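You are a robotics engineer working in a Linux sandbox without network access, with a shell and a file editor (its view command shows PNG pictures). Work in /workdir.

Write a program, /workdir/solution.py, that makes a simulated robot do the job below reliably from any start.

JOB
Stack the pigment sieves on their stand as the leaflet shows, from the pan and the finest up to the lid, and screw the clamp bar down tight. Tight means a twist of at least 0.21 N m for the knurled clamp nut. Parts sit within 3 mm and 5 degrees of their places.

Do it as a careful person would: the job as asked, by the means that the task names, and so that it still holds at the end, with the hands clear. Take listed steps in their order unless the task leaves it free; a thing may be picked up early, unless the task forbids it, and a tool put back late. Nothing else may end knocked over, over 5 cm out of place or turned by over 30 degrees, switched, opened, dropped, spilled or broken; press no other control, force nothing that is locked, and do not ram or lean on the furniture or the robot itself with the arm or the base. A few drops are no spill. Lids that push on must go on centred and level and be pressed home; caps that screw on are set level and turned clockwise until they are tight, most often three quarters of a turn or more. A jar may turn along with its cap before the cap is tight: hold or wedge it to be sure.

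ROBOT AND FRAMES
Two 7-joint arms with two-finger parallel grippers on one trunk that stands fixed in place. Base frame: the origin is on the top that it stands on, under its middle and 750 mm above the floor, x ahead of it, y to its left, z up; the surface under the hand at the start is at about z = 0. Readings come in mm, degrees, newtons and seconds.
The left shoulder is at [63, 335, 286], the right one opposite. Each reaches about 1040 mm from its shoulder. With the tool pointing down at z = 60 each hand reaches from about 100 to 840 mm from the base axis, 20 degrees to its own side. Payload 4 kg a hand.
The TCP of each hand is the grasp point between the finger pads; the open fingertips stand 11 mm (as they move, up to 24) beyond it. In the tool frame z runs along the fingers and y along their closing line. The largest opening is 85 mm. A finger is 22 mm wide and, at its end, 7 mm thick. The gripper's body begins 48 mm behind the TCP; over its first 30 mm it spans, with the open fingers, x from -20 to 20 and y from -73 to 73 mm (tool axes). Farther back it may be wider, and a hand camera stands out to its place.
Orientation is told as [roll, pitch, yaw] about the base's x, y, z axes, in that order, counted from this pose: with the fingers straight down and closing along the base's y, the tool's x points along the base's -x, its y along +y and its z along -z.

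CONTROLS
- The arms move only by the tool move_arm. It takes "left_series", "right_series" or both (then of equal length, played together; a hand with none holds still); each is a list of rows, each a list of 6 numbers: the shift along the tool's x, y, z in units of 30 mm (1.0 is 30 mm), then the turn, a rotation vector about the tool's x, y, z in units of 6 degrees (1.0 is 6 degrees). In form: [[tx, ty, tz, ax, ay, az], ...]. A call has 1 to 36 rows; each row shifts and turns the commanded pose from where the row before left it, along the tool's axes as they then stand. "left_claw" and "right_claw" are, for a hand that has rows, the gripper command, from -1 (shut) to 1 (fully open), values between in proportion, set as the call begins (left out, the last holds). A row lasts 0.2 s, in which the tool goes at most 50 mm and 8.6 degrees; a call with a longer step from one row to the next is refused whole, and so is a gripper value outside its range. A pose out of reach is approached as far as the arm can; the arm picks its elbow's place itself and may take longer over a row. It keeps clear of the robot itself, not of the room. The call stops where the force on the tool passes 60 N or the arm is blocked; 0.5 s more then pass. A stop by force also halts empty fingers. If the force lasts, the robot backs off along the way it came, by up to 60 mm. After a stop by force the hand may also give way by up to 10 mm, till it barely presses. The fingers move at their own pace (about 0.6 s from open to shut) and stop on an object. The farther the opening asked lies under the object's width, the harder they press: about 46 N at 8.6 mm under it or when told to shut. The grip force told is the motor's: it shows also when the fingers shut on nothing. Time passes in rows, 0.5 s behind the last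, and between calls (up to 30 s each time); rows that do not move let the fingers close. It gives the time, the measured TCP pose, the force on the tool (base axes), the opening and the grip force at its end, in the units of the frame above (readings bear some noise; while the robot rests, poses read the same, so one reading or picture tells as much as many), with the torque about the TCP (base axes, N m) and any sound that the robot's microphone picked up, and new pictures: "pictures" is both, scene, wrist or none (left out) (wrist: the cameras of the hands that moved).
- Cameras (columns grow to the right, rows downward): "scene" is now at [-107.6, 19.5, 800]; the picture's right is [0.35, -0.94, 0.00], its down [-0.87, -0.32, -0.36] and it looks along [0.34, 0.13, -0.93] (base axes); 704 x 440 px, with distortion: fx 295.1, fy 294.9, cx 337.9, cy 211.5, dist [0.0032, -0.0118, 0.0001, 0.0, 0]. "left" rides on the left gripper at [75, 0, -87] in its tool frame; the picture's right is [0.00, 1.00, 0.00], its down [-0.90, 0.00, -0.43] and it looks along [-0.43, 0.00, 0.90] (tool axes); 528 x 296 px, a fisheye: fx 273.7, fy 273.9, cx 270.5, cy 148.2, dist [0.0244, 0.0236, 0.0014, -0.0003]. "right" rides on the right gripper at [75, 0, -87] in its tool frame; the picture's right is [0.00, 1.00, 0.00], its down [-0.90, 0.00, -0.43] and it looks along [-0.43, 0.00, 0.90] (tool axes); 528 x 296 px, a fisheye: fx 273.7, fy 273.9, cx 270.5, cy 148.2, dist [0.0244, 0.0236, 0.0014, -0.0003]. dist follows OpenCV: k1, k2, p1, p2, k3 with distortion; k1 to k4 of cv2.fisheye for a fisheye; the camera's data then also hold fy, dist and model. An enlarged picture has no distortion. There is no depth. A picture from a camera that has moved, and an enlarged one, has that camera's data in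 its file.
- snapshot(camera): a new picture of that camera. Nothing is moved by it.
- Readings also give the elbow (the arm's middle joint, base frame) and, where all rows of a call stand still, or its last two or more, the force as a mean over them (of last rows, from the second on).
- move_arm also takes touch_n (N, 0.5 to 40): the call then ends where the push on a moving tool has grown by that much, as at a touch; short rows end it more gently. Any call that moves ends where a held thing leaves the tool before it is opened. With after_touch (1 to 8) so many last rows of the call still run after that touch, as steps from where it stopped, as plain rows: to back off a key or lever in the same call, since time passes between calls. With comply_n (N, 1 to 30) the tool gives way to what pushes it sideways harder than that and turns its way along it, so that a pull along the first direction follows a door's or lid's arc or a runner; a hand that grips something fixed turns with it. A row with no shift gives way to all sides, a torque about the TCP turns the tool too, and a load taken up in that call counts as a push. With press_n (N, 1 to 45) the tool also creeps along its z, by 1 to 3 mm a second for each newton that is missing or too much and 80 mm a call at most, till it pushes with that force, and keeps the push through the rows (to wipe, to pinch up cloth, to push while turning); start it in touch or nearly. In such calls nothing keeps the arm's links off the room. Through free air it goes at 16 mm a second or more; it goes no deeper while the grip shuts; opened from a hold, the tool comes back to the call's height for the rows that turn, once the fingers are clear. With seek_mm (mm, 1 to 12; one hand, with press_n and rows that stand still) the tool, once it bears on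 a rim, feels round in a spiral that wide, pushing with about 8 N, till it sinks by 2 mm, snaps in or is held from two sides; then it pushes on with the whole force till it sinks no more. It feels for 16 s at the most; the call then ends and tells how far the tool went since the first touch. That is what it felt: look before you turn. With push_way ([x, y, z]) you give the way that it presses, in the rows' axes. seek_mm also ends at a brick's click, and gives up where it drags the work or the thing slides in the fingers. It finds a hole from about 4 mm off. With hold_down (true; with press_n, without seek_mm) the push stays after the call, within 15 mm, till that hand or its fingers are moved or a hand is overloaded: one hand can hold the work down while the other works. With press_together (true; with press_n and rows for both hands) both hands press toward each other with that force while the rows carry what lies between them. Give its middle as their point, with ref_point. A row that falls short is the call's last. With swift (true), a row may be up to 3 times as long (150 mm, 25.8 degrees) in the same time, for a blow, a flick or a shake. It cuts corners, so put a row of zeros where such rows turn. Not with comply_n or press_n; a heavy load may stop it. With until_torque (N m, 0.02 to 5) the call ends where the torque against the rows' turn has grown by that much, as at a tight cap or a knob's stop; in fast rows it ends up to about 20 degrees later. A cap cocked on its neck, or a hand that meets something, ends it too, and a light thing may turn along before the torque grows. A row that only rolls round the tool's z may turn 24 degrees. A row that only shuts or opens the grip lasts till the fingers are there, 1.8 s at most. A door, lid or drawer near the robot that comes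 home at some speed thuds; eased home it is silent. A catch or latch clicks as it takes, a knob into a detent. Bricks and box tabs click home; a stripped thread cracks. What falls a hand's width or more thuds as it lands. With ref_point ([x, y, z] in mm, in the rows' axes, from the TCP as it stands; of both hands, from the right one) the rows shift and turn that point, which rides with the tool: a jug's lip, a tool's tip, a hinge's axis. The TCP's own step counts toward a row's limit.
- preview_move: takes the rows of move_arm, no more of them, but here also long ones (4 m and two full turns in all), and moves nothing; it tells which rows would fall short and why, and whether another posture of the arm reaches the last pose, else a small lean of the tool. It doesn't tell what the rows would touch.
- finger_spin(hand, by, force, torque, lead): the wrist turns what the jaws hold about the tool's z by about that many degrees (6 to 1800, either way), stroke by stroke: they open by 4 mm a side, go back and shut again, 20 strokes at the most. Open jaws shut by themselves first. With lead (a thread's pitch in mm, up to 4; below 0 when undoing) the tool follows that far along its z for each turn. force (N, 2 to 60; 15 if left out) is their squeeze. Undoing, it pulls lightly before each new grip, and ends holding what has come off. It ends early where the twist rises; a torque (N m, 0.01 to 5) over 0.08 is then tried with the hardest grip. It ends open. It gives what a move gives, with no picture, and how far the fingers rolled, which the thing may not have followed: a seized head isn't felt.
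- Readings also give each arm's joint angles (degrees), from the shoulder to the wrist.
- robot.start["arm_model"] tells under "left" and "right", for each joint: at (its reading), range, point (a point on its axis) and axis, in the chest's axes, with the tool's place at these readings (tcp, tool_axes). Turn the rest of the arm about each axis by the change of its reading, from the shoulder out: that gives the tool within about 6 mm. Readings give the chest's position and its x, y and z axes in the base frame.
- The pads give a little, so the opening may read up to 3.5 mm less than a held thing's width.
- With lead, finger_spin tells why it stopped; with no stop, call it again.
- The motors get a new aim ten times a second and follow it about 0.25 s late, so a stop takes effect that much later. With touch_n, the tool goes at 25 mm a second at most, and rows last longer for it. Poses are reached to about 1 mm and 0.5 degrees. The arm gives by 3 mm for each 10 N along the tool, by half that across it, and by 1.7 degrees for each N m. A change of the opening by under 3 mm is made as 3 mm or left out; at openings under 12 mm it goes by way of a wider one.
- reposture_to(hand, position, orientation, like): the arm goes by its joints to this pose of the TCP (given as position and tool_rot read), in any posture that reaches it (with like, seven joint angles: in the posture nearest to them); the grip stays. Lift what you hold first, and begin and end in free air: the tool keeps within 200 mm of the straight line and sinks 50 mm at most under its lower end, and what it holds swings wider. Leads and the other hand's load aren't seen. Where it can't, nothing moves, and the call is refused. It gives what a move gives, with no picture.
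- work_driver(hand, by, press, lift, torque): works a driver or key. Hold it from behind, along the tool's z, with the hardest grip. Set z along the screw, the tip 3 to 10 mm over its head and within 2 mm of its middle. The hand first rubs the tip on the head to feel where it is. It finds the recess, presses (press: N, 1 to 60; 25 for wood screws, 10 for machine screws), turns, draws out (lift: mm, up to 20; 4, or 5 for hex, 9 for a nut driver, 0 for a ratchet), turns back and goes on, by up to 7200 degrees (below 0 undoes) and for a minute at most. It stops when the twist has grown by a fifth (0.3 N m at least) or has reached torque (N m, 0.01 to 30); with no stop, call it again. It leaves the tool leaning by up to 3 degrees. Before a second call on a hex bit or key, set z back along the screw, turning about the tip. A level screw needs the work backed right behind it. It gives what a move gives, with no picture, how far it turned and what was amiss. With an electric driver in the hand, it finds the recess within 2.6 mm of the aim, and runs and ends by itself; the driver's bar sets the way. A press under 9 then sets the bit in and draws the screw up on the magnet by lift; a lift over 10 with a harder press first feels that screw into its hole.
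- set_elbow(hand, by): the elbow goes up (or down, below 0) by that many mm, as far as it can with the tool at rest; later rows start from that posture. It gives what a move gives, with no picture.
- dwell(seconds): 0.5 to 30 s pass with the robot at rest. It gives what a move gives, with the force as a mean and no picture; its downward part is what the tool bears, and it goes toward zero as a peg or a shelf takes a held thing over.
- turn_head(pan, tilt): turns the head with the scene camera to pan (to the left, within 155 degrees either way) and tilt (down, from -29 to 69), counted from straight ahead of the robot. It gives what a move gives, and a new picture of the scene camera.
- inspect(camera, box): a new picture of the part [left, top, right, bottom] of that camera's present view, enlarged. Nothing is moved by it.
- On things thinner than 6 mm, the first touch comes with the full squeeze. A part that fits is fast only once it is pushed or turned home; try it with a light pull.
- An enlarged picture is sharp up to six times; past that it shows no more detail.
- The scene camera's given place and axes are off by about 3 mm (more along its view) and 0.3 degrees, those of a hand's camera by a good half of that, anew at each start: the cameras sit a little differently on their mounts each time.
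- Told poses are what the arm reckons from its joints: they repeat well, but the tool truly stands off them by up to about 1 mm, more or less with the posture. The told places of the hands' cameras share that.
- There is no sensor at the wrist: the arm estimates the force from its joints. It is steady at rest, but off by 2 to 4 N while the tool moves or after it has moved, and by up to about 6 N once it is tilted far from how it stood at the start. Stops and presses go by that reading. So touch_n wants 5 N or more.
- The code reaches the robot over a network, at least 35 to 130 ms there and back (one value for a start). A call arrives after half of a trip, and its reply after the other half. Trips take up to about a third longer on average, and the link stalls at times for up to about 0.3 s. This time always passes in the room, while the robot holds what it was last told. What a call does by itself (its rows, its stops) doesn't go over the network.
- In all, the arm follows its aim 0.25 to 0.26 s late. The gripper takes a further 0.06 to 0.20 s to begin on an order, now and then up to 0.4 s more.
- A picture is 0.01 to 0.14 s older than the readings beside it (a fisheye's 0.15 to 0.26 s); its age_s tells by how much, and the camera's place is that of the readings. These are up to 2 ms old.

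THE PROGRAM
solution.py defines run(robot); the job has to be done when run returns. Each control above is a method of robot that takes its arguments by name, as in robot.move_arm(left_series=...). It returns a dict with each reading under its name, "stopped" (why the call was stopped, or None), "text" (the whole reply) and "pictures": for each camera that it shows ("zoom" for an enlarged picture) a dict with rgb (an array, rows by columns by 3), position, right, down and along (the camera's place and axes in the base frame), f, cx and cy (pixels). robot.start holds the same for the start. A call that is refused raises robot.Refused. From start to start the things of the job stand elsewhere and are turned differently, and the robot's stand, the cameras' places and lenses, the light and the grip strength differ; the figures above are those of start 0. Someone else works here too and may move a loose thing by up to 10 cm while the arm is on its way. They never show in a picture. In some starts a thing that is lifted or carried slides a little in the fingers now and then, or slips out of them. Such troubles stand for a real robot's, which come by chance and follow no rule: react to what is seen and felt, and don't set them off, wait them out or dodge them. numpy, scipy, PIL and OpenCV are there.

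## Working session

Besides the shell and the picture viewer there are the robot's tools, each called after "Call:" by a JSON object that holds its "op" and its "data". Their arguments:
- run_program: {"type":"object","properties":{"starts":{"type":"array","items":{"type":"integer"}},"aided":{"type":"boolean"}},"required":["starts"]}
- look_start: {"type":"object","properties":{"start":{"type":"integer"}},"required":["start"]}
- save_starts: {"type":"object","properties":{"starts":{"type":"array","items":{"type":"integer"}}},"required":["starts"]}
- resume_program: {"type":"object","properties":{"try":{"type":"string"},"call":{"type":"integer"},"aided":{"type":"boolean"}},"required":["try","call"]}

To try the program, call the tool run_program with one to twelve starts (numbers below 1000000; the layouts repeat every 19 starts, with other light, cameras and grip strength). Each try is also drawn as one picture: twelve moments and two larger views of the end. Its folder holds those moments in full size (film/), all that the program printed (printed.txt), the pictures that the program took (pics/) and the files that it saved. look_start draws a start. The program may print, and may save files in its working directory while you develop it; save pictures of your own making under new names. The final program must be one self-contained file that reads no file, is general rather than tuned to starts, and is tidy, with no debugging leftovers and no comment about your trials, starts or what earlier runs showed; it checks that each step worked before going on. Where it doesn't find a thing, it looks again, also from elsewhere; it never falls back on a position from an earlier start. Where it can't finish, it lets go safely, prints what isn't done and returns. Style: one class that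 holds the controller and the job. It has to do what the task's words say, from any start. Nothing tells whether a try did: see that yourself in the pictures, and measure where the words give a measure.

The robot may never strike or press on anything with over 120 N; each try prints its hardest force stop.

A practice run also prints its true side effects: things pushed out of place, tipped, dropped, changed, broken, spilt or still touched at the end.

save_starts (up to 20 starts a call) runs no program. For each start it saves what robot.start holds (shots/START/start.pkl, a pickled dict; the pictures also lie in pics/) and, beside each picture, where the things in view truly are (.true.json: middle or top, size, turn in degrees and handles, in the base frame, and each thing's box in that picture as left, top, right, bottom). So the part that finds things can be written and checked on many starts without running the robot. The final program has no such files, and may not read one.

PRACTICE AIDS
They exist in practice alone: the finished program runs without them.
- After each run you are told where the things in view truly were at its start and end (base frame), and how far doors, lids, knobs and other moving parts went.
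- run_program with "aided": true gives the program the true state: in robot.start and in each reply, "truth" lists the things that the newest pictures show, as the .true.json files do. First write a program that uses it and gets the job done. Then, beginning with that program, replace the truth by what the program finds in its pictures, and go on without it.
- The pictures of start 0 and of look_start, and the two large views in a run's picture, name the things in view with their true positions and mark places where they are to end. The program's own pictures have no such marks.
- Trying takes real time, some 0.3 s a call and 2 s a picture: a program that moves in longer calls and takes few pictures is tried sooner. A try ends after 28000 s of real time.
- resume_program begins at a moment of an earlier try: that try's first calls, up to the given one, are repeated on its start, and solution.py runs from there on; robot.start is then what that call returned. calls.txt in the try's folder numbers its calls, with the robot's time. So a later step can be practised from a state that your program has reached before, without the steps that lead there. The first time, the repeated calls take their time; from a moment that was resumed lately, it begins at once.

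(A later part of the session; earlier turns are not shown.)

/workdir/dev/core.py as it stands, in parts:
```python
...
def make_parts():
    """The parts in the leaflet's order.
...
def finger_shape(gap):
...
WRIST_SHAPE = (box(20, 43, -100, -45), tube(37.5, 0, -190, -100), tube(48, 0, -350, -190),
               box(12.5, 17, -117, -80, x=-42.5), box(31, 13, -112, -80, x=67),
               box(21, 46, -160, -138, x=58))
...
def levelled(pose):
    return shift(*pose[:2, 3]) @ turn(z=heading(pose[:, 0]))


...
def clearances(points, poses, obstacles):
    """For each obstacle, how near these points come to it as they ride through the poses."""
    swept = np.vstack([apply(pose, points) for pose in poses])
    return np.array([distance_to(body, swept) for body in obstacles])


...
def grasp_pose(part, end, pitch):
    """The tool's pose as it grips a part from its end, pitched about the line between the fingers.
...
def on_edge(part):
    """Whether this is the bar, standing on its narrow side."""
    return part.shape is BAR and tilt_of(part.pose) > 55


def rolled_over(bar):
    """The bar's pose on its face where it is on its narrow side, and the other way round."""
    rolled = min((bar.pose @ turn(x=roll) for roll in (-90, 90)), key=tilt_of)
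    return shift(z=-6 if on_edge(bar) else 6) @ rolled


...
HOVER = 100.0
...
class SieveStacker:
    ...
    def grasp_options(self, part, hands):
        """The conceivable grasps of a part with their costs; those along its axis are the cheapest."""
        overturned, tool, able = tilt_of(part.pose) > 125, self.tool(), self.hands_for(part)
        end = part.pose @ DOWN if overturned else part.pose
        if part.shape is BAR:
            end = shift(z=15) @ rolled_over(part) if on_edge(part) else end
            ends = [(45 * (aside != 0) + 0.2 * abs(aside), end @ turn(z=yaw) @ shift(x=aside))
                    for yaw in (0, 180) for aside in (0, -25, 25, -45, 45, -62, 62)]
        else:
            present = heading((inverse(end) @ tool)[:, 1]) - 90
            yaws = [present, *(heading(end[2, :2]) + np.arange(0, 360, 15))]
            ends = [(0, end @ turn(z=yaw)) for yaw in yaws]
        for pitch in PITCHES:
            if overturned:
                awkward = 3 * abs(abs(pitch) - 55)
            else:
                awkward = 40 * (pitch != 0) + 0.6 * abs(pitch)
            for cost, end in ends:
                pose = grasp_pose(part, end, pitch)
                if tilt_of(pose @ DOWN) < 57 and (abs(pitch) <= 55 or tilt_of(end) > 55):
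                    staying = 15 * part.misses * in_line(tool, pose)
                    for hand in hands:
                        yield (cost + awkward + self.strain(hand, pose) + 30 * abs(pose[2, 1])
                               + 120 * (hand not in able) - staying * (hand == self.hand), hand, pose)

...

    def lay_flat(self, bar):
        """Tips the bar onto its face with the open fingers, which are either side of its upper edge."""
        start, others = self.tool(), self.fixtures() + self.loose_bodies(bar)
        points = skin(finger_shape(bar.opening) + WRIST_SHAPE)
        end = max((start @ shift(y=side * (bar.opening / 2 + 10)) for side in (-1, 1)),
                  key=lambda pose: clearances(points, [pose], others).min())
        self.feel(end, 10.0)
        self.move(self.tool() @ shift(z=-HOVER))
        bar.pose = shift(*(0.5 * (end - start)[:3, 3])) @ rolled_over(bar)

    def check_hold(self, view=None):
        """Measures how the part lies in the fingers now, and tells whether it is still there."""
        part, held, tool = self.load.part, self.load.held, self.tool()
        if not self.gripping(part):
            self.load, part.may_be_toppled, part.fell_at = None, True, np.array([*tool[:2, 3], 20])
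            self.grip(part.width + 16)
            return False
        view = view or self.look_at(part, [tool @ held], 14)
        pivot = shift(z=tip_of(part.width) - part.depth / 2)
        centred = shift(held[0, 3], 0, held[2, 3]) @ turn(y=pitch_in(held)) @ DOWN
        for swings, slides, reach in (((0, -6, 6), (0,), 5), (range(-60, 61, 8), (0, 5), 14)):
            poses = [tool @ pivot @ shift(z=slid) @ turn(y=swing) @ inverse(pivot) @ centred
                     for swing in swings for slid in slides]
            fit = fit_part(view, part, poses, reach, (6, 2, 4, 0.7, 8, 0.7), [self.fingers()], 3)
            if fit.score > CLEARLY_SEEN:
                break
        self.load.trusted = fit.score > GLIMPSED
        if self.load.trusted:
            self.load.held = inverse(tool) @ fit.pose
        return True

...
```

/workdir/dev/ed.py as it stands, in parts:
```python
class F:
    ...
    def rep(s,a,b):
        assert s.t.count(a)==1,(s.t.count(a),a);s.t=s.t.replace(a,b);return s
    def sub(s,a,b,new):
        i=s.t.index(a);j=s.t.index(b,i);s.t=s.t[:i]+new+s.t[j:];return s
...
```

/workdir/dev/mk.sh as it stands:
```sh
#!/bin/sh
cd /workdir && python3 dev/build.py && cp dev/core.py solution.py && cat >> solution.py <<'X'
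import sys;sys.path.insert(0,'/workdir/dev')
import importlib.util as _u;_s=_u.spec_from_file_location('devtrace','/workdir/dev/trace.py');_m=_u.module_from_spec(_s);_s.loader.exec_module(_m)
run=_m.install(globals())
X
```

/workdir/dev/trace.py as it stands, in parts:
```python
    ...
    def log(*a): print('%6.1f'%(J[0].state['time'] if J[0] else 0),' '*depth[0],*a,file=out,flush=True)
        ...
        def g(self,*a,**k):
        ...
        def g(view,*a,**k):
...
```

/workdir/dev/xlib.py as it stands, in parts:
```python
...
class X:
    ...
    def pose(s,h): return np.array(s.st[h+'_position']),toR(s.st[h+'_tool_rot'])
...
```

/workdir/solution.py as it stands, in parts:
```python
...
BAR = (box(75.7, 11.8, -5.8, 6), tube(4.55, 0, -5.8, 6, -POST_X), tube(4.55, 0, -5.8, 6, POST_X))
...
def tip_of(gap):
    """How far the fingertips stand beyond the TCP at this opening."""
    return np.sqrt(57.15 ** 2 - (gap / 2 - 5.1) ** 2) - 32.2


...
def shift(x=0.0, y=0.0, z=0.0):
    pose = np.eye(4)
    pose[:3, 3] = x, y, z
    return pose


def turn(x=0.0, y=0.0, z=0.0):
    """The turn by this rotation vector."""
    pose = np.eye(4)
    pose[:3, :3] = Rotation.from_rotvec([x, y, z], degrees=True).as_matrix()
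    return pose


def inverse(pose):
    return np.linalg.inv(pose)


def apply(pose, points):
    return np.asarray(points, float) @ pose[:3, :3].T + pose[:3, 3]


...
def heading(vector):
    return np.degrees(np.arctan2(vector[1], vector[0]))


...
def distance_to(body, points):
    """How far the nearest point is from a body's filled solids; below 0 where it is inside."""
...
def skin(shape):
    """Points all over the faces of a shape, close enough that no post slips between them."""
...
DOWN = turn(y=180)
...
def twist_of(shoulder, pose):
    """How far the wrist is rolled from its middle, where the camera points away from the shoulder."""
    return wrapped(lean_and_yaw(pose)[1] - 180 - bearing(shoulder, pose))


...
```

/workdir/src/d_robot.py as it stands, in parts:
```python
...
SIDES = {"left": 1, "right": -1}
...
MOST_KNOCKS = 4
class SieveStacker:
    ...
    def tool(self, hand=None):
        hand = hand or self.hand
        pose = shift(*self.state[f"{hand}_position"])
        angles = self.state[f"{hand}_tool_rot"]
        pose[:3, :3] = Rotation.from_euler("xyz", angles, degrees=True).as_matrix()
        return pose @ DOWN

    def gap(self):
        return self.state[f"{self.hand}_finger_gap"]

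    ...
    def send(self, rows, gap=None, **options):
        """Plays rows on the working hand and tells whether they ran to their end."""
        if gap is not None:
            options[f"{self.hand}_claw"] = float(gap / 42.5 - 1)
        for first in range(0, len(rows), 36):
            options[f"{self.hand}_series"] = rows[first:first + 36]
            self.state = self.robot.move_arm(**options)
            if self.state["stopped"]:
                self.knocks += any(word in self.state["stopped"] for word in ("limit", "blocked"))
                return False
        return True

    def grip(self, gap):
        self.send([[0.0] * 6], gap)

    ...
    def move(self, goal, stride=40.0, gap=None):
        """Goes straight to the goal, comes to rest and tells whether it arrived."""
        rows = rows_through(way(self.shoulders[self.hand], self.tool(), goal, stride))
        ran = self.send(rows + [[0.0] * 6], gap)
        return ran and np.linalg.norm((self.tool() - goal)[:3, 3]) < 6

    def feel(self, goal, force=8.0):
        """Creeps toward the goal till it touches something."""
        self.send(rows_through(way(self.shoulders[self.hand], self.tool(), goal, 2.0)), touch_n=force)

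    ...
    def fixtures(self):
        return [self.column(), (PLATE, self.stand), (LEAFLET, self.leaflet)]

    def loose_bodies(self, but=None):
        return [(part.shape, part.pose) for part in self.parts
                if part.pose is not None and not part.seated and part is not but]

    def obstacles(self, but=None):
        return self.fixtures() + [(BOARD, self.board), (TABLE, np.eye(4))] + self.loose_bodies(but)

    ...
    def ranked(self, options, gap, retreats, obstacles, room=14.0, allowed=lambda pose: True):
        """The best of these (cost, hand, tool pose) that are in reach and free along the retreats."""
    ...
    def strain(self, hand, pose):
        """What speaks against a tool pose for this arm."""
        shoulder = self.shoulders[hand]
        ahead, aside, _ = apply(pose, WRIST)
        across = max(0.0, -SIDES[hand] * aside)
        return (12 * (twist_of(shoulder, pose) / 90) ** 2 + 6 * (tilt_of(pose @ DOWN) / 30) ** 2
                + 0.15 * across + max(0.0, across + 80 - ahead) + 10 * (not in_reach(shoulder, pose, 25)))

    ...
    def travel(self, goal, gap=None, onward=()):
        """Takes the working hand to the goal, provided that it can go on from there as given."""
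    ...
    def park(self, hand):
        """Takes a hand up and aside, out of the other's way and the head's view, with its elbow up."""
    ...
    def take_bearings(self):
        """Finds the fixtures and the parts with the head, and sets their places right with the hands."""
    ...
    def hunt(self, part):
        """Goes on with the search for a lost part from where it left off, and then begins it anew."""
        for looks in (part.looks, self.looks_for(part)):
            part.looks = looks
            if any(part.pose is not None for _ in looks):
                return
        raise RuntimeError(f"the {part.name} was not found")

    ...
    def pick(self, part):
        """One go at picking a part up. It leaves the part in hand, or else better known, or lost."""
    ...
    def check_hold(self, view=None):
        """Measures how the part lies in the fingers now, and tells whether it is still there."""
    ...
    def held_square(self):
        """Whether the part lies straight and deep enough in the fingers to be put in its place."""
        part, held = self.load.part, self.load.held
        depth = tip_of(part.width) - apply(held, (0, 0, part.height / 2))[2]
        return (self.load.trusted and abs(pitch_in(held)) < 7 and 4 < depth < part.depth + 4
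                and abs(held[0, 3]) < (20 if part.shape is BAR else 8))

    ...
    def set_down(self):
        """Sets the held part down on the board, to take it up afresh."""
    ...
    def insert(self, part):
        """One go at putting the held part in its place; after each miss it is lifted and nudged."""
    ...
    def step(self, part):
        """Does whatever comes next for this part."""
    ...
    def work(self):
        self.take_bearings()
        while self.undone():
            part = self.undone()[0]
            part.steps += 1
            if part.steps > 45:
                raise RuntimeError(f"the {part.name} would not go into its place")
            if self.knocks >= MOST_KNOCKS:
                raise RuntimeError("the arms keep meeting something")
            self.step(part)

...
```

```bash
cd /workdir; for r in 021_start26 022_start55 024_start127 024_start144 024_start55; do echo == $r; grep -n -B3 -A5 "short of \[ *510" runs/$r/trace.txt | cut -c1-210 | head -24; done
```

```text
== 021_start26
46- 123.2  travel FAILED to [ 365.9 -428.   150. ] r [ 365.8 -429.1  152.3] lean 1 tw 40 gap 85.1 J [-71, 40, -81, 121, -132, -61, 168] (0.0s)
47- 123.2  > pick blue 45 um sieve
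48- 125.2      send stopped: stopped in row 2 (right hand): the arm was blocked (upper arm on something outside); the commanded pose is now the measured one F [-0.2, -0.4, 0.4] (0.0s)
49: 125.2     move short of [ 510. -430.  390.] r [ 373.6 -432.3  168.8] lean 2 tw 38 gap 85.1 J [-71, 38, -81, 119, -135, -62, 170] (0.0s)
50- 125.2    travel FAILED to [ 510. -430.  390.] r [ 373.6 -432.3  168.8] lean 2 tw 38 gap 85.1 J [-71, 38, -81, 119, -135, -62, 170] (0.0s)
51- 126.4     send stopped: stopped in row 3 (right hand): the arm was blocked; the commanded pose is now the measured one F [0.1, 0.9, 0.3] (0.0s)
52- 126.4    move short of [ 373.6 -432.3  340. ] r [ 373.6 -432.6  211.9] lean 2 tw 38 gap 85.1 J [-75, 40, -91, 115, -136, -72, 169] (0.0s)
53- 126.4     move_arm None ['the right upper arm leant on something, up to 26 N', 'hardest press of base, trunk or arm so far: 47 N', 'stops so far: 3']
54- 130.7      move_arm None ['hardest press of base, trunk or arm so far: 47 N', 'stops so far: 3']
== 022_start55
449- 963.5   fit#99 sight 0.69 [510.3  38.8 211.1] tilt 0.9
450- 967.7   feel left [0.3 0.4 1.3] l [510.8  39.2 234.6] lean 1 tw -16 gap 43.9 J [-130, -39, -141, 71, -24, 79, 37] (0.0s)
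451- 970.7    send stopped: stopped in row 5 (left hand): the held thing left the tool; the commanded pose is now the measured one F [0.3, 2.4, 0.6] (0.0s)
452: 970.7   move short of [510.4  38.4 294.6] l [511.4  39.5 295.1] lean 1 tw -16 gap 0.0 J [-131, -36, -140, 63, -23, 88, 35] (0.0s)
453- 971.9   check_hold DROPPED (0.0s)
454- 971.9  > hunt second clamp nut
455- 974.8    travel l [509.  430.6 390. ] lean 0 tw -12 gap 44.4 J [-164, -28, -124, 65, -23, 98, 34] (0.0s)
456- 974.8    DEV reposture
457- 974.8    from [-164.5, -27.5, -123.8, 64.9, -22.9, 98.4, 33.8]
== 024_start127
499- 880.2   check_hold DROPPED (0.0s)
500- 880.2  > hunt clamp bar
501- 880.2       move_arm None ['stops so far: 9, the hardest at 94 N']
502: 882.5     move short of [510. 430. 390.] l [510.6 433.1 384.1] lean 1 tw -12 gap 39.6 J [-5, 20, 13, 68, -5, 92, 17] (0.0s)
503- 882.5    travel FAILED to [510. 430. 390.] l [510.6 433.1 384.1] lean 1 tw -12 gap 39.6 J [-5, 20, 13, 68, -5, 92, 17] (0.0s)
504- 882.5      move_arm None ['stops so far: 9, the hardest at 94 N']
505- 883.6     move_arm None ['stops so far: 9, the hardest at 94 N']
506- 887.8      move_arm None ['stops so far: 9, the hardest at 94 N']
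507- 890.1   identify clamp  [156, 118, 17, 179] (22.1s)
== 024_start144
315- 521.5     move short of [517.5 100.  340. ] r [517.7 100.6 231.8] lean 12 tw 48 gap 24.1 J [42, 66, -6, 9, 3, 116, 47] (0.0s)
316- 521.5      move_arm None ['stops so far: 3']
317- 525.7       move_arm None ['stops so far: 3']
318: 529.8     move short of [ 510. -430.  390.] r [ 503.8 -434.1  400.6] lean 2 tw 10 gap 24.1 J [-5, 20, 12, 65, -2, 95, 15] (0.0s)
319- 530.8    fit#71 find_stand_again 0.00 [491.1 -15.9   0. ] tilt 0.0
320- 530.8        move_arm None ['stops so far: 3']
321- 535.2     travel r [511.4  91.3 296.2] lean 0 tw -80 gap 24.1 J [46, 46, 10, 39, -7, 95, -76] (0.0s)
322- 535.2     fit#72 gauge_stand 0.00 [537.6 114.6   0. ] tilt 0.0
323- 535.2     fit#72 gauge_stand 0.02 [537.5 114.7  -0.2] tilt 0.0
--
372- 593.1    move short of [ 513.5 -132.2  143.5] l [ 517.5 -139.1  184.2] lean 4 tw -111 gap 54.0 J [33, 56, -35, 46, 26, 81, 99] (0.0s)
373- 593.1   travel FAILED to [ 513.5 -132.2  143.5] l [ 517.5 -139.1  184.2] lean 4 tw -111 gap 54.0 J [33, 56, -35, 46, 26, 81, 99] (0.0s)
374- 593.1       move_arm None ['stops so far: 5, the hardest at 73 N']
375: 598.2     move short of [510. 430. 390.] l [525.7 430.3 365.6] lean 3 tw -11 gap 40.3 J [-10, 24, 1, 64, 2, 93, 12] (0.0s)
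376- 598.2    travel FAILED to [510. 430. 390.] l [525.7 430.3 365.6] lean 3 tw -11 gap 40.3 J [-10, 24, 1, 64, 2, 93, 12] (0.0s)
377- 598.2      move_arm None ['stops so far: 5, the hardest at 73 N']
378- 599.2     move_arm None ['stops so far: 5, the hardest at 73 N']
379- 603.4      move_arm None ['stops so far: 5, the hardest at 73 N']
380- 604.5      move_arm None ['stops so far: 5, the hardest at 73 N']
== 024_start55
278- 467.7       DEV drop z275
279- 467.7       drop at [ 517.3 -111.9  275.3]
280- 467.7        move_arm None ['heard: thud']
281: 470.9      move short of [ 510. -430.  390.] r [ 516.1 -175.   316.3] lean 0 tw 40 gap 0.0 J [15, 24, -6, 74, 3, 82, 39] (0.0s)
282- 470.9     travel FAILED to [ 510. -430.  390.] r [ 516.1 -175.   316.3] lean 0 tw 40 gap 0.0 J [15, 24, -6, 74, 3, 82, 39] (0.4s)
283- 479.5    fit#65 find_stand_again 0.66 [515.4 -47.8  -0.3] tilt 0.4
284- 484.9     travel r [520.6 -46.8 294.4] lean 0 tw -80 gap 0.0 J [38, 33, 13, 64, -7, 84, -74] (0.0s)
285- 484.9     fit#66 gauge_stand 0.59 [520.4 -49.2  -1.7] tilt 0.2
286- 484.9     fit#66 gauge_stand 0.56 [520.4 -50.    0.4] tilt 0.1
```

```bash
cd /workdir/dev; cat > /tmp/e.py <<'X'
import sys;sys.path.insert(0,'/workdir/dev')
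from ed import F
with F('src/d_robot.py') as f:
    f.rep('''                self.knocks += any(word in self.state["stopped"] for word in ("limit", "blocked"))
                return False
''','''                knocked = any(word in self.state["stopped"] for word in ("limit", "blocked"))
                self.knocks += knocked
                if knocked and self.knocks == MOST_KNOCKS:
                    raise RuntimeError("the arms keep meeting something")
                return False
''')
    f.rep('''            if self.knocks >= MOST_KNOCKS:
                raise RuntimeError("the arms keep meeting something")
            self.step(part)''','''            self.step(part)''')
X
cat ed.py; python3 /tmp/e.py
cat > edge.py <<'X'
# dev hook: hands the bar over so that it is set down on its narrow side, several times; nothing is stacked
import random
rng=random.Random(int(abs(robot.start['left_position'][0])*10))
def work():
    j.take_bearings();bar=j.parts[7]
    for n in range(cfg.get('n',3)+1):
        log('> place round%d'%n)
        for _ in range(16):
            if j.load and j.held_square(): break
            if j.load: j.set_down()
            elif bar.pose is None: j.hunt(bar)
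            else: j.pick(bar)
        else: raise RuntimeError('bar not recovered')
        if n==cfg.get('n',3): break
        a=j.hand;b='left' if a=='right' else 'right';s=SIDES[a]
        A=shift(500,0,400)@turn(x=-45*s)@turn(z=180)@DOWN
        if not j.travel(A): log('DEV nogo');continue
        if not j.check_hold(): continue
        C=j.tool()@j.load.held;j.load=None
        B=shift(*C[:3,3])@shift(x=-58)@turn(x=45*s)@turn(z=180)@DOWN@shift(z=-tip_of(12))
        j.hand=b;j.parked.discard(b)
        j.move(B@shift(z=-120),40.,36);j.move(B@shift(z=-30),20.);j.feel(B,7.);j.grip(0);log('DEV took %.0f'%j.gap())
        j.hand=a;j.grip(44);j.move(j.tool()@shift(z=-120),20.);j.park(a)
        j.hand=b;j.move(shift(500,-100*s,380)@turn(z=180)@DOWN)
        others=j.fixtures()+j.loose_bodies()
        for _ in range(3000):
            c=apply(j.board,(rng.uniform(-290,290),rng.uniform(-100,100),11))
            G_=shift(*c)@turn(z=rng.uniform(0,360))@DOWN@shift(-58,0,-tip_of(12)-11.8)
            pts=apply(shift(*c)@turn(z=heading(G_[:,0]))@shift(z=12),skin(BAR))
            if (min(distance_to(o,pts) for o in others)>cfg.get('room',22) and (np.abs(apply(inverse(j.board),pts)[:,:2])<(350,140)).all()
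                and j.ranked([(0,b,G_)],30,lambda p:[p,shift(z=80)@p],j.obstacles()) and abs(twist_of(j.shoulders[b],G_))<100 and j.strain(b,G_)<25): break
        else: raise RuntimeError('no spot')
        if not j.travel(shift(z=260)@G_): raise RuntimeError('no way')
        j.move(shift(z=20)@G_,20.);j.feel(shift(z=-6)@G_,6.);j.grip(30);j.move(shift(z=90)@j.tool(),20.)
        log('DEV set at',c[:2].round(),round(heading(G_[:,0])))
        bar.may_be_toppled=True;bar.fell_at=np.array([c[0]+rng.uniform(-30,30),c[1]+rng.uniform(-30,30),20])
    j.set_down()
j.work=work
X
cd ..; echo '{"hook":"edge.py","n":3}' > dev/cfg.json; sh dev/mk.sh; grep -n "knocks" solution.py
```

```text
class F:
    def __init__(s,p): s.p='/workdir/'+p;s.t=open(s.p).read()
    def rep(s,a,b):
        assert s.t.count(a)==1,(s.t.count(a),a);s.t=s.t.replace(a,b);return s
    def sub(s,a,b,new):
        i=s.t.index(a);j=s.t.index(b,i);s.t=s.t[:i]+new+s.t[j:];return s
    def __enter__(s): return s
    def __exit__(s,e,*a):
        if e is None: open(s.p,'w').write(s.t)
682:        self.knocks = 0
718:                self.knocks += knocked
719:                if knocked and self.knocks == MOST_KNOCKS:
1447:            if self.load and self.knocks < MOST_KNOCKS and self.resting_places():
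```

Call:
{"op": "run_program", "data": {"starts": [19,56]}}

```text
start 19: the program ran to its end; ended at 430 s after 257 calls; force stops 0; side effects: none; picture: runs/033_start19/film.png
truly, at the start (base frame, mm): steel pan middle [440.0, -171.0, 27.0], turned -32.0 degrees; blue test sieve middle [299.0, 348.0, 25.0], turned 178.0 degrees; green test sieve middle [478.0, -305.0, 25.0], turned 174.0 degrees; yellow test sieve middle [333.0, 192.0, 25.0], turned 13.0 degrees; orange test sieve middle [259.0, -199.0, 25.0], turned -46.0 degrees; red test sieve middle [446.0, 295.0, 25.0], turned 177.0 degrees; sieve lid middle [234.0, 247.0, 22.0], turned -26.0 degrees; clamp bar middle [187.0, 92.0, 15.0], turned 140.0 degrees; knurled clamp nut middle [186.0, -254.0, 12.0], turned 93.0 degrees; knurled clamp nut middle [249.0, -306.0, 18.0], turned 135.0 degrees; pigment sieves leaflet middle [657.0, 17.0, 133.0], turned -103.0 degrees; sieve stand middle [330.0, 50.0, 110.0], turned -90.0 degrees; pigment sieves work board middle [345.0, 50.0, 5.0], turned -90.0 degrees
truly, at the end (base frame, mm): steel pan middle [440.0, -171.0, 27.0], turned -32.0 degrees; blue test sieve middle [299.0, 348.0, 25.0], turned 178.0 degrees; green test sieve middle [478.0, -305.0, 25.0], turned 174.0 degrees; yellow test sieve middle [333.0, 192.0, 25.0], turned 13.0 degrees; orange test sieve middle [255.0, -136.0, 25.0], turned 29.0 degrees; red test sieve middle [446.0, 295.0, 25.0], turned 177.0 degrees; sieve lid middle [234.0, 247.0, 22.0], turned -26.0 degrees; clamp bar middle [363.0, -250.0, 17.0], turned -160.0 degrees; knurled clamp nut middle [186.0, -254.0, 12.0], turned 93.0 degrees; knurled clamp nut middle [249.0, -306.0, 18.0],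 turned 135.0 degrees; wet room sliding door middle [560.0, -773.0, 311.0], slid to 1060.0 (shut 0.0, open 1060.0)
truly, parts that move: wet room sliding door slides from 0 (shut) to 1060 (open) mm: 1060 at the start, 1060 to 1060 on the way, 1060 at the end
Not done: pan, blue 45 um sieve, green 63 um sieve, yellow 90 um sieve, orange 125 um sieve, red 180 um sieve, lid, clamp bar, first clamp nut, second clamp nut.

start 56: the program ran to its end; ended at 495 s after 247 calls; force stops 0; side effects: none; picture: runs/033_start56/film.png
truly, at the start (base frame, mm): steel pan middle [451.0, 29.0, 27.0], turned -80.0 degrees; blue test sieve middle [244.0, 416.0, 23.0], turned 95.0 degrees; green test sieve middle [510.0, -248.0, 20.0], turned 166.0 degrees; yellow test sieve middle [329.0, -101.0, 25.0], turned -131.0 degrees; orange test sieve middle [186.0, -169.0, 22.0], turned -53.0 degrees; red test sieve middle [434.0, 311.0, 25.0], turned 85.0 degrees; sieve lid middle [230.0, 253.0, 22.0], turned 93.0 degrees; clamp bar middle [184.0, 102.0, 15.0], turned -119.0 degrees; knurled clamp nut middle [208.0, -60.0, 18.0], turned -155.0 degrees; knurled clamp nut middle [343.0, -261.0, 18.0], turned -1.0 degrees; sieve stand middle [330.0, 50.0, 110.0], turned -90.0 degrees; pigment sieves leaflet middle [656.0, 89.0, 133.0], turned -99.0 degrees; pigment sieves work board middle [345.0, 50.0, 5.0], turned -90.0 degrees
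truly, at the end (base frame, mm): steel pan middle [451.0, 29.0, 27.0], turned -80.0 degrees; blue test sieve middle [244.0, 417.0, 23.0], turned 95.0 degrees; green test sieve middle [511.0, -248.0, 20.0], turned 166.0 degrees; yellow test sieve middle [329.0, -101.0, 25.0], turned -131.0 degrees; orange test sieve middle [186.0, -169.0, 22.0], turned -53.0 degrees; red test sieve middle [434.0, 311.0, 25.0], turned 85.0 degrees; sieve lid middle [230.0, 253.0, 22.0], turned 93.0 degrees; clamp bar middle [354.0, -196.0, 23.0], turned 25.0 degrees; knurled clamp nut middle [208.0, -60.0, 18.0], turned -155.0 degrees; knurled clamp nut middle [343.0, -261.0, 18.0], turned -1.0 degrees; wet room sliding door middle [560.0, -773.0, 311.0], slid to 1060.0 (shut 0.0, open 1060.0)
truly, parts that move: wet room sliding door slides from 0 (shut) to 1060 (open) mm: 1060 at the start, 1060 to 1060 on the way, 1060 at the end
Stopped: bar not recovered.
Not done: pan, blue 45 um sieve, green 63 um sieve, yellow 90 um sieve, orange 125 um sieve, red 180 um sieve, lid, clamp bar, first clamp nut, second clamp nut.
```

```bash
cd /workdir; python3 dev/brief.py runs/033*; sed -n '/DEV set at/,$p' runs/033_start56/trace.txt | cut -c1-200 | grep -v "route none" | head -120
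```

```text
033_start19 DEV reposture | round0: p p f-0 DOWN f6 p f-1 f-1 DEV took 12 DEV reposture f7 DEV set at [ 388. -222.] -71 | round1: HUNT p f-0 FLAT f0 p f0 FLAT f1 p f-1 FLAT f0 p f1 FLAT f-0 p f-1 FLAT f0 p f1 f0 DEV took 12 f7 DEV set at [ 349. -162.] -101 | round2: HUNT p f0 FLAT f0 p f-1 FLAT f0 p f0 f0 DEV took 12 short f26 DEV set at [ 343. -105.] 9 | round3: HUNT p f0 FLAT f0 p f-1 FLAT f0 p f-0 DOWN f4 DEV reposture || 430.1 real 460 s cpu 73 s | an, blue 45 um sieve, green 63 um sieve, yellow 90 um sieve, orange 125 um sieve, red 180 um sieve, lid, clamp bar, first clamp nut, second clamp nut.
033_start56 DEV reposture | round0: p f1 DOWN f6 p f0 f-1 DEV took 12 f4 DEV set at [ 337. -174.] 34 | round1: HUNT p f0 FLAT f-0 p f-0 FLAT f1 p f1 FLAT f-0 p f0 FLAT f1 p f0 FLAT f-0 p f-0 FLAT f2 p f0 FLAT f-0 p f-0 FLAT f3 p HUNT p f0 FLAT f1 p f-1 FLAT f2 p f-1 FLAT f0 p f-1 FLAT f1 p f0 FLAT f1 || 494.9 real 652 s cpu 279 s | an, blue 45 um sieve, green 63 um sieve, yellow 90 um sieve, orange 125 um sieve, red 180 um sieve, lid, clamp bar, first clamp nut, second clamp nut.
 153.8  DEV set at [ 337. -174.] 34
 153.8  > place round1
 153.8  > hunt clamp bar
 155.3   travel r [ 321.  -177.9  250.5] lean 0 tw -1 gap 85.0 J [11, 4, -20, 114, 1, 63, -2] (0.0s)
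 155.3   identify clamp  [338, -174, 25, 91] (9.2s)
 155.3  > pick clamp bar
 166.0   travel r [ 336.6 -171.5  155.4] lean 1 tw 3 gap 40.2 J [14, 16, -20, 122, 9, 44, -5] (0.0s)
 166.0   fit#16 sight 0.88 [ 338.  -174.    25.7] tilt 90.7
 167.9   fit#17 sight 0.83 [ 337.7 -174.2   26.1] tilt 90.9
 171.8   feel left [ 0.2 -0.1  0.3] r [ 337.7 -173.9   57.4] lean 1 tw 4 gap 40.2 J [20, 29, -13, 128, 17, 25, -12] (0.0s)
 171.8   > lay_flat clamp bar
 175.4    feel left [-0.2  0.3 -0.4] r [ 354.7 -198.2   57.4] lean 1 tw 8 gap 40.2 J [15, 30, -13, 128, 18, 25, -8] (0.0s)
 176.7  > pick clamp bar
 177.8   travel r [ 347.1 -183.4  142.2] lean 1 tw 6 gap 40.2 J [12, 18, -20, 122, 10, 42, -4] (0.0s)
 177.8   fit#18 sight 0.87 [ 337.2 -173.7   25. ] tilt 91.9
 179.8   fit#19 sight 0.82 [ 337.4 -173.8   25.5] tilt 92.0
 183.9   feel left [-0.5  0.1 -0.2] r [ 339.4 -173.3   57.1] lean 3 tw 6 gap 40.2 J [16, 31, -16, 126, 14, 28, -7] (0.0s)
 183.9   > lay_flat clamp bar
 187.4    feel left [ 0.2 -0.1  0.6] r [ 356.3 -198.2   56.7] lean 3 tw 11 gap 40.2 J [11, 31, -16, 125, 14, 29, -3] (0.0s)
 188.8  > pick clamp bar
 190.0   travel r [ 352.2 -185.9  141. ] lean 3 tw 9 gap 40.2 J [7, 20, -22, 119, 8, 45, 1] (0.0s)
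 190.0   fit#20 sight 0.87 [ 335.5 -173.1   22.2] tilt 84.8
 192.0   fit#21 sight 0.80 [ 337.3 -173.5   24.9] tilt 85.2
 196.0   feel left [-0.   0.3  0.7] r [ 339.7 -173.9   58. ] lean 5 tw 9 gap 40.2 J [11, 31, -18, 126, 10, 28, -2] (0.0s)
 196.0   > lay_flat clamp bar
 199.6    feel left [ 0.1 -0.  -0.1] r [ 356.6 -198.6   55.4] lean 5 tw 14 gap 40.2 J [6, 32, -18, 124, 11, 29, 2] (0.0s)
 200.9  > pick clamp bar
 202.1   travel r [ 356.3 -191.2  140.2] lean 5 tw 13 gap 40.2 J [1, 21, -26, 119, 7, 45, 5] (0.0s)
 202.1   fit#22 sight 0.82 [ 337.5 -173.7   23. ] tilt 89.6
 204.1   fit#23 sight 0.81 [ 337.7 -173.9   25.5] tilt 89.9
 208.2   feel left [0.4 0.3 0.2] r [ 337.6 -173.6   56.7] lean 1 tw 4 gap 40.2 J [17, 30, -16, 128, 18, 26, -13] (0.0s)
 208.2   > lay_flat clamp bar
 211.7    feel left [-0.5  0.3  0.8] r [ 354.8 -197.8   57.4] lean 1 tw 9 gap 40.9 J [12, 30, -16, 127, 19, 26, -8] (0.0s)
 213.1  > pick clamp bar
 214.2   travel r [ 349.2 -184.9  141.3] lean 1 tw 7 gap 40.2 J [8, 19, -23, 121, 11, 43, -4] (0.0s)
 214.2   fit#24 sight 0.87 [ 341.3 -177.9   25. ] tilt 88.9
 216.2   fit#25 sight 0.82 [ 341.  -177.9   25.8] tilt 88.6
 220.2   feel left [0.2 0.5 0.2] r [ 341.9 -177.4   57.4] lean 3 tw 5 gap 40.2 J [14, 31, -17, 126, 17, 28, -11] (0.0s)
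 220.2   > lay_flat clamp bar
 223.8    feel left [ 0.3  0.4 -0. ] r [ 358.1 -202.2   56.8] lean 3 tw 10 gap 40.2 J [10, 31, -17, 125, 17, 28, -6] (0.0s)
 225.2  > pick clamp bar
 226.3   travel r [ 355.4 -189.8  141.3] lean 3 tw 9 gap 40.2 J [5, 20, -24, 119, 9, 45, -1] (0.0s)
 226.3   fit#26 sight 0.88 [ 340.6 -177.4   22.7] tilt 85.6
 228.2   fit#27 sight 0.80 [ 341.1 -177.6   25.6] tilt 85.5
 232.3   feel left [-0.7 -0.2 -0.4] r [ 343.3 -178.4   56.1] lean 5 tw 8 gap 40.2 J [8, 32, -21, 126, 15, 27, -7] (0.0s)
 232.3   > lay_flat clamp bar
 236.1    feel left [-0.   0.2  2.4] r [ 359.8 -203.4   56.2] lean 5 tw 14 gap 40.9 J [3, 32, -22, 125, 15, 28, -2] (0.0s)
 237.4  > pick clamp bar
 238.6   travel r [ 358.  -195.6  140.5] lean 5 tw 12 gap 40.2 J [-1, 21, -28, 119, 8, 45, 2] (0.0s)
 238.6   fit#28 sight 0.90 [ 341.  -178.    22.3] tilt 82.9
 240.6   fit#29 sight 0.82 [ 341.4 -178.3   24.6] tilt 82.9
 244.7   feel left [0.6 0.2 0.3] r [ 344.4 -179.7   58.2] lean 8 tw 10 gap 40.2 J [4, 32, -23, 124, 12, 30, -2] (0.0s)
 244.7   > lay_flat clamp bar
 248.4    feel left [-0.2 -0.3 -0.2] r [ 360.7 -204.9   54.3] lean 8 tw 15 gap 40.2 J [0, 34, -23, 123, 12, 30, 2] (0.0s)
 249.8  > pick clamp bar
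 251.0   travel r [ 364.7 -200.2  139.5] lean 8 tw 15 gap 40.2 J [-5, 23, -29, 117, 6, 46, 6] (0.0s)
 251.0   fit#30 sight 0.89 [ 340.  -177.1   20. ] tilt 79.3
 252.9   fit#31 sight 0.84 [ 341.2 -176.8   23.3] tilt 77.7
 256.9   feel left [-0.4  0.2 -0.4] r [ 344.8 -180.    54.7] lean 13 tw 16 gap 40.2 J [-5, 35, -28, 126, 8, 27, 6] (0.0s)
 256.9   > lay_flat clamp bar
 260.9     send stopped: stopped in row 15 (right hand): the force on the tool changed by as much as was asked; the commanded pose now lies on the row's line, as far along as the tool got F [-1.1, 2.3
 260.9    feel left [-0.4  0.9  2.7] r [ 360.9 -204.2   51. ] lean 13 tw 21 gap 40.9 J [-10, 36, -29, 124, 9, 28, 10] (0.0s)
 262.3  > pick clamp bar
 262.3  > hunt clamp bar
 268.7    travel r [ 510.9 -428.1  391. ] lean 0 tw 12 gap 40.2 J [-25, 22, -21, 66, 8, 94, 6] (0.0s)
 269.7   identify clamp  None (28.5s)
 301.2   travel r [464.3 -76.4 250.4] lean 0 tw -3 gap 85.0 J [11, 30, -34, 83, 17, 73, -17] (0.0s)
 301.2   identify clamp  None (11.8s)
 315.1   travel r [224.1 -80.2 249. ] lean 0 tw 2 gap 85.0 J [11, 6, -49, 114, 5, 62, -3] (0.0s)
 315.1   identify clamp  None (11.2s)
 329.8    travel r [ 511.5 -429.5  388.1] lean 0 tw 12 gap 85.0 J [-23, 22, -17, 65, 6, 94, 8] (0.0s)
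 332.0   travel l [463.  182.2 249.7] lean 0 tw -9 gap 85.0 J [5, 21, -20, 93, 8, 68, 3] (0.0s)
 332.0   identify clamp  None (8.8s)
 342.9   travel l [222.5 183.3 249.3] lean 0 tw 13 gap 85.0 J [10, -9, -27, 125, -4, 63, -4] (0.0s)
 342.9   identify clamp  None (12.9s)
 358.9    travel l [510.9 429.5 389.6] lean 0 tw -12 gap 85.0 J [-12, 21, 1, 66, 0, 94, 13] (0.0s)
 360.7   travel r [ 464.7 -327.4  249.2] lean 0 tw -1 gap 85.0 J [-14, 18, -19, 98, 6, 66, -6] (0.0s)
 360.7   identify clamp  None (3.9s)
 366.7   travel r [ 226.1 -328.7  249.6] lean 0 tw -3 gap 85.0 J [-20, -17, -14, 131, -4, 66, 8] (0.0s)
 366.7   identify clamp  None (4.0s)
 373.2    travel r [ 511.1 -430.8  388.6] lean 0 tw 12 gap 85.0 J [-20, 21, -12, 65, 4, 94, 9] (0.0s)
 374.9   travel l [460.7 432.9 250.6] lean 0 tw -14 gap 85.0 J [-14, 17, 1, 96, 0, 66, 15] (0.0s)
 374.9   identify clamp  None (6.3s)
 383.3   travel l [222.6 431.6 249.5] lean 0 tw -1 gap 85.0 J [-24, -13, 7, 129, 2, 64, -1] (0.0s)
 383.3   identify clamp  None (11.5s)
 397.2    travel l [511.2 429.4 389. ] lean 1 tw -12 gap 85.0 J [-13, 21, -1, 65, 0, 94, 13] (0.0s)
 398.3   identify pan [445, 32, 27, 0]; blue 4 [239, 419, 22, 27]; green  [503, -243, 23, 19]; yellow [325, -98, 25, 0]; orange [181, -165, 27, 22]; red 18 [428, 313, 25, 0]; lid [226, 255, 22, 0]; cl
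 398.3  > pick clamp bar
 431.6   travel r [ 321.7 -180.2  161. ] lean 7 tw -3 gap 39.9 J [8, 10, -29, 129, 16, 38, -17] (0.0s)
 431.6   fit#32 sight 0.62 [ 348.4 -191.    12.1] tilt 5.4
 433.9   fit#33 sight 0.85 [ 346.  -185.6   24.8] tilt 89.8
 438.0   feel left [-0.3 -0.3  0.1] r [ 347.4 -185.1   56.6] lean 2 tw 2 gap 39.9 J [11, 32, -22, 126, 25, 29, -22] (0.0s)
 438.0   > lay_flat clamp bar
 441.8    feel left [ 0.2 -0.1  0.6] r [ 362.2 -211.3   57.4] lean 2 tw 7 gap 39.9 J [5, 32, -22, 126, 25, 29, -17] (0.0s)
 443.2  > pick clamp bar
 444.3   travel r [ 356.9 -195.9  141.5] lean 2 tw 4 gap 39.9 J [1, 21, -30, 120, 15, 45, -11] (0.0s)
 444.3   fit#34 sight 0.87 [ 347.  -186.7   24.1] tilt 91.7
 446.4   fit#35 sight 0.80 [ 347.3 -186.5   25.3] tilt 92.0
 450.5   feel left [-0.5  0.8 -1.2] r [ 348.  -186.1   55.1] lean 2 tw 4 gap 39.9 J [8, 31, -22, 128, 23, 25, -19] (0.0s)
 450.5   > lay_flat clamp bar
 454.3    feel left [-0.9 -0.2  1.6] r [ 363.6 -212.    55.7] lean 2 tw 9 gap 39.9 J [2, 32, -23, 127, 23, 26, -14] (0.0s)
 455.7  > pick clamp bar
 456.8   travel r [ 357.8 -202.5  141.3] lean 2 tw 7 gap 39.9 J [-6, 21, -34, 121, 14, 43, -8] (0.0s)
 456.8   fit#36 sight 0.73 [ 356.8 -207.6   28. ] tilt 89.8
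 458.6   fit#37 sight 0.63 [ 356.  -208.2   35.2] tilt 89.3
 462.9   feel left [-0.1 -0.3 -0.7] r [ 357.9 -207.9   65.4] lean 5 tw 3 gap 39.9 J [3, 32, -25, 123, 22, 34, -18] (0.0s)
 462.9   > lay_flat clamp bar
 466.6    feel left [0.1 0.2 0.2] r [ 344.9 -180.6   66. ] lean 5 tw -2 gap 39.9 J [8, 32, -25, 123, 21, 34, -23] (0.0s)
 468.0  > pick clamp bar
 469.1   travel r [ 359.3 -191.9  150.9] lean 5 tw 0 gap 39.9 J [0, 22, -32, 116, 13, 50, -13] (0.0s)
 469.1   fit#38 sight 0.84 [ 352.7 -195.4   28.8] tilt 87.9
 471.1   fit#39 sight 0.79 [ 352.9 -195.7   26.9] tilt 87.5
 475.2   feel left [-0.1  0.5 -1. ] r [ 353.9 -195.7   57. ] lean 3 tw 2 gap 39.9 J [4, 32, -24, 126, 21, 28, -19] (0.0s)
 475.2   > lay_flat clamp bar
 478.7    feel left [-0.1 -0.8  0.6] r [ 367.1 -223.5   56.1] lean 3 tw 8 gap 39.9 J [-2, 32, -24, 125, 22, 29, -14] (0.0s)
 480.1  > pick clamp bar
 481.2   travel r [ 365.9 -211.7  142.2] lean 3 tw 5 gap 39.9 J [-7, 22, -34, 119, 14, 46, -10] (0.0s)
 481.2   fit#40 sight 0.90 [ 353.3 -195.1   22.9] tilt 84.7
 483.2   fit#41 sight 0.81 [ 352.8 -194.8   25.3] tilt 83.4
 487.4   feel left [ 0.3 -0.6  0.1] r [ 355.3 -197.3   57.3] lean 7 tw 6 gap 39.9 J [-3, 34, -28, 125, 19, 29, -13] (0.0s)
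```

```bash
cd /workdir/dev; cat > /tmp/e.py <<'X'
import sys;sys.path.insert(0,'/workdir/dev')
from ed import F
with F('src/d_robot.py') as f:
    f.rep("end = shift(z=15) @ rolled_over(part) if on_edge(part) else end",
          "end = shift(z=end[2, 3]) @ levelled(end) if on_edge(part) else end")
    f.sub("    def lay_flat(self, bar):","    def check_hold(",'''    def lay_flat(self, bar):
        """Tips the bar onto its face with one of the open fingers, which are either side of it."""
        start, others = self.tool(), self.fixtures() + self.loose_bodies(bar)
        points = skin(finger_shape(bar.opening) + WRIST_SHAPE)
        side = max((-1, 1), key=lambda side: clearances(points, [start @ shift(y=side * 30)], others).min())
        touching = start @ shift(y=side * (bar.opening - bar.height) / 2)
        self.feel(touching, 10.0)
        self.feel(touching @ shift(0, side * 18, -10), 10.0)
        self.move(self.tool() @ shift(z=-HOVER))
        bar.pose = shift(*(side * 18 * start[:3, 1])) @ rolled_over(bar)

''')
X
python3 /tmp/e.py; cd ..; sh dev/mk.sh; python3 - <<'X'
import sys;sys.path.insert(0,'/workdir/dev')
from core import *
p=make_parts()[7];p.pose=shift(300,0,22.8)@turn(z=30)@turn(x=90)
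end=shift(z=p.pose[2,3])@levelled(p.pose);g=grasp_pose(p,end,0);print(g[:3,3],g[2,3]-tip_of(40))
X
```

```text
[ 3.00000000e+02 -1.50214781e-15  4.48319355e+01] 21.85845903328657
```

Call:
{"op": "run_program", "data": {"starts": [19,56,23]}}

```text
start 19: the program ran to its end; ended at 369 s after 205 calls; force stops 0; side effects: none; picture: runs/034_start19/film.png
truly, at the start (base frame, mm): steel pan middle [440.0, -171.0, 27.0], turned -32.0 degrees; blue test sieve middle [299.0, 348.0, 25.0], turned 178.0 degrees; green test sieve middle [478.0, -305.0, 25.0], turned 174.0 degrees; yellow test sieve middle [333.0, 192.0, 25.0], turned 13.0 degrees; orange test sieve middle [259.0, -199.0, 25.0], turned -46.0 degrees; red test sieve middle [446.0, 295.0, 25.0], turned 177.0 degrees; sieve lid middle [234.0, 247.0, 22.0], turned -26.0 degrees; clamp bar middle [187.0, 92.0, 15.0], turned 140.0 degrees; knurled clamp nut middle [186.0, -254.0, 12.0], turned 93.0 degrees; knurled clamp nut middle [249.0, -306.0, 18.0], turned 135.0 degrees; pigment sieves leaflet middle [657.0, 17.0, 133.0], turned -103.0 degrees; sieve stand middle [330.0, 50.0, 110.0], turned -90.0 degrees; pigment sieves work board middle [345.0, 50.0, 5.0], turned -90.0 degrees
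truly, at the end (base frame, mm): steel pan middle [440.0, -171.0, 27.0], turned -32.0 degrees; blue test sieve middle [299.0, 348.0, 25.0], turned 178.0 degrees; green test sieve middle [478.0, -305.0, 25.0], turned 174.0 degrees; yellow test sieve middle [333.0, 192.0, 25.0], turned 13.0 degrees; orange test sieve middle [259.0, -199.0, 25.0], turned -46.0 degrees; red test sieve middle [446.0, 295.0, 25.0], turned 177.0 degrees; sieve lid middle [234.0, 247.0, 22.0], turned -26.0 degrees; clamp bar middle [364.0, -250.0, 17.0], turned -160.0 degrees; knurled clamp nut middle [186.0, -254.0, 12.0], turned 93.0 degrees; knurled clamp nut middle [249.0, -306.0, 18.0], turned 135.0 degrees; wet room sliding door middle [560.0, -773.0, 311.0], slid to 1060.0 (shut 0.0, open 1060.0)
truly, parts that move: wet room sliding door slides from 0 (shut) to 1060 (open) mm: 1060 at the start, 1060 to 1060 on the way, 1060 at the end
Not done: pan, blue 45 um sieve, green 63 um sieve, yellow 90 um sieve, orange 125 um sieve, red 180 um sieve, lid, clamp bar, first clamp nut, second clamp nut.

start 56: the program ran to its end; ended at 344 s after 195 calls; force stops 0; side effects: none; picture: runs/034_start56/film.png
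truly, at the start (base frame, mm): steel pan middle [451.0, 29.0, 27.0], turned -80.0 degrees; blue test sieve middle [244.0, 416.0, 23.0], turned 95.0 degrees; green test sieve middle [510.0, -248.0, 20.0], turned 166.0 degrees; yellow test sieve middle [329.0, -101.0, 25.0], turned -131.0 degrees; orange test sieve middle [186.0, -169.0, 22.0], turned -53.0 degrees; red test sieve middle [434.0, 311.0, 25.0], turned 85.0 degrees; sieve lid middle [230.0, 253.0, 22.0], turned 93.0 degrees; clamp bar middle [184.0, 102.0, 15.0], turned -119.0 degrees; knurled clamp nut middle [208.0, -60.0, 18.0], turned -155.0 degrees; knurled clamp nut middle [343.0, -261.0, 18.0], turned -1.0 degrees; sieve stand middle [330.0, 50.0, 110.0], turned -90.0 degrees; pigment sieves leaflet middle [656.0, 89.0, 133.0], turned -99.0 degrees; pigment sieves work board middle [345.0, 50.0, 5.0], turned -90.0 degrees
truly, at the end (base frame, mm): steel pan middle [451.0, 29.0, 27.0], turned -80.0 degrees; blue test sieve middle [244.0, 417.0, 23.0], turned 95.0 degrees; green test sieve middle [510.0, -248.0, 20.0], turned 166.0 degrees; yellow test sieve middle [329.0, -101.0, 25.0], turned -131.0 degrees; orange test sieve middle [186.0, -169.0, 22.0], turned -53.0 degrees; red test sieve middle [434.0, 311.0, 25.0], turned 85.0 degrees; sieve lid middle [230.0, 253.0, 22.0], turned 93.0 degrees; clamp bar middle [406.0, -168.0, 17.0], turned 40.0 degrees; knurled clamp nut middle [208.0, -60.0, 18.0], turned -155.0 degrees; knurled clamp nut middle [343.0, -261.0, 18.0], turned -1.0 degrees; wet room sliding door middle [560.0, -773.0, 311.0], slid to 1060.0 (shut 0.0, open 1060.0)
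truly, parts that move: wet room sliding door slides from 0 (shut) to 1060 (open) mm: 1060 at the start, 1060 to 1060 on the way, 1060 at the end
Not done: pan, blue 45 um sieve, green 63 um sieve, yellow 90 um sieve, orange 125 um sieve, red 180 um sieve, lid, clamp bar, first clamp nut, second clamp nut.

start 23: the program ran to its end; ended at 341 s after 179 calls; force stops 0; side effects: none; picture: runs/034_start23/film.png
truly, at the start (base frame, mm): steel pan middle [354.0, -88.0, 27.0], turned 51.0 degrees; blue test sieve middle [183.0, 298.0, 21.0], turned 52.0 degrees; green test sieve middle [296.0, -192.0, 25.0], turned -36.0 degrees; yellow test sieve middle [454.0, 47.0, 25.0], turned -109.0 degrees; orange test sieve middle [291.0, -306.0, 25.0], turned 58.0 degrees; red test sieve middle [297.0, 206.0, 25.0], turned 38.0 degrees; sieve lid middle [186.0, 208.0, 19.0], turned 138.0 degrees; clamp bar middle [183.0, -9.0, 15.0], turned -55.0 degrees; knurled clamp nut middle [381.0, -183.0, 18.0], turned -70.0 degrees; knurled clamp nut middle [207.0, -277.0, 18.0], turned -36.0 degrees; pigment sieves leaflet middle [657.0, 36.0, 133.0], turned -77.0 degrees; sieve stand middle [330.0, 50.0, 110.0], turned -90.0 degrees; pigment sieves work board middle [345.0, 50.0, 5.0], turned -90.0 degrees; wet room sliding door middle [559.0, -773.0, 311.0], slid to 1060.0 (shut 0.0, open 1060.0)
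truly, at the end (base frame, mm): steel pan middle [354.0, -88.0, 27.0], turned 51.0 degrees; blue test sieve middle [183.0, 298.0, 21.0], turned 52.0 degrees; green test sieve middle [296.0, -192.0, 25.0], turned -36.0 degrees; yellow test sieve middle [454.0, 47.0, 25.0], turned -109.0 degrees; orange test sieve middle [291.0, -306.0, 25.0], turned 58.0 degrees; red test sieve middle [297.0, 206.0, 25.0], turned 38.0 degrees; sieve lid middle [185.0, 208.0, 19.0], turned 138.0 degrees; clamp bar middle [446.0, -128.0, 17.0], turned 80.0 degrees; knurled clamp nut middle [381.0, -183.0, 18.0], turned -70.0 degrees; knurled clamp nut middle [207.0, -277.0, 18.0], turned -36.0 degrees; wet room sliding door middle [559.0, -773.0, 311.0], slid to 1060.0 (shut 0.0, open 1060.0)
truly, parts that move: wet room sliding door slides from 0 (shut) to 1060 (open) mm: 1060 at the start, 1060 to 1060 on the way, 1060 at the end
Not done: pan, blue 45 um sieve, green 63 um sieve, yellow 90 um sieve, orange 125 um sieve, red 180 um sieve, lid, clamp bar, first clamp nut, second clamp nut.
```

```bash
cd /workdir; python3 dev/brief.py runs/034* | cut -c1-520; ls runs | tail -4; cat dev/cfg.json
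```

```text
034_start19 DEV reposture | round0: p p f0 DOWN f6 p f-0 f-1 DEV took 12 f6 DEV set at [ 389. -222.] -71 | round1: HUNT p f0 FLAT f-0 f1 p f1 f0 DEV took 12 f7 DEV set at [ 350. -162.] -101 | round2: HUNT p f-0 FLAT f0 f0 p f-0 f1 DEV took 12 f8 DEV set at [ 343. -105.] 9 | round3: HUNT p f0 FLAT f0 f-0 p f-0 DOWN f6 || 369.0 real 450 s cpu 77 s | an, blue 45 um sieve, green 63 um sieve, yellow 90 um sieve, orange 125 um sieve, red 180 um sieve, lid, clamp bar, first clamp nut, second clamp nut.
034_start23 | round0: p f1 f-0 DEV took 12 f6 DEV set at [367. 308.] 73 | round1: HUNT p f0 FLAT f0 f-0 p f-1 f0 DEV took 12 f6 DEV set at [ 427. -138.] 93 | round2: HUNT p f-0 FLAT f0 f0 p f1 f0 DEV took 12 f6 DEV set at [ 441. -126.] -86 | round3: HUNT p p f-0 FLAT f0 f0 p f-0 DOWN f4 || 340.9 real 432 s cpu 88 s | an, blue 45 um sieve, green 63 um sieve, yellow 90 um sieve, orange 125 um sieve, red 180 um sieve, lid, clamp bar, first clamp nut, second clamp nut.
034_start56 DEV reposture | round0: p f0 DOWN f6 p f1 f-0 DEV took 12 f5 DEV set at [ 337. -174.] 34 | round1: HUNT p f-0 FLAT f0 f1 p f0 f0 DEV took 12 f8 DEV set at [343. 268.] -78 | round2: HUNT p f1 FLAT f0 f-0 p f-0 f-0 DEV took 12 f6 DEV set at [ 393. -197.] -6 | round3: HUNT p f1 FLAT f0 f0 p f-0 DOWN f6 || 343.5 real 420 s cpu 74 s | an, blue 45 um sieve, green 63 um sieve, yellow 90 um sieve, orange 125 um sieve, red 180 um sieve, lid, clamp bar, first clamp nut, second clamp nut.
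033_start56
034_start19
034_start23
034_start56
{"hook":"edge.py","n":3}
```

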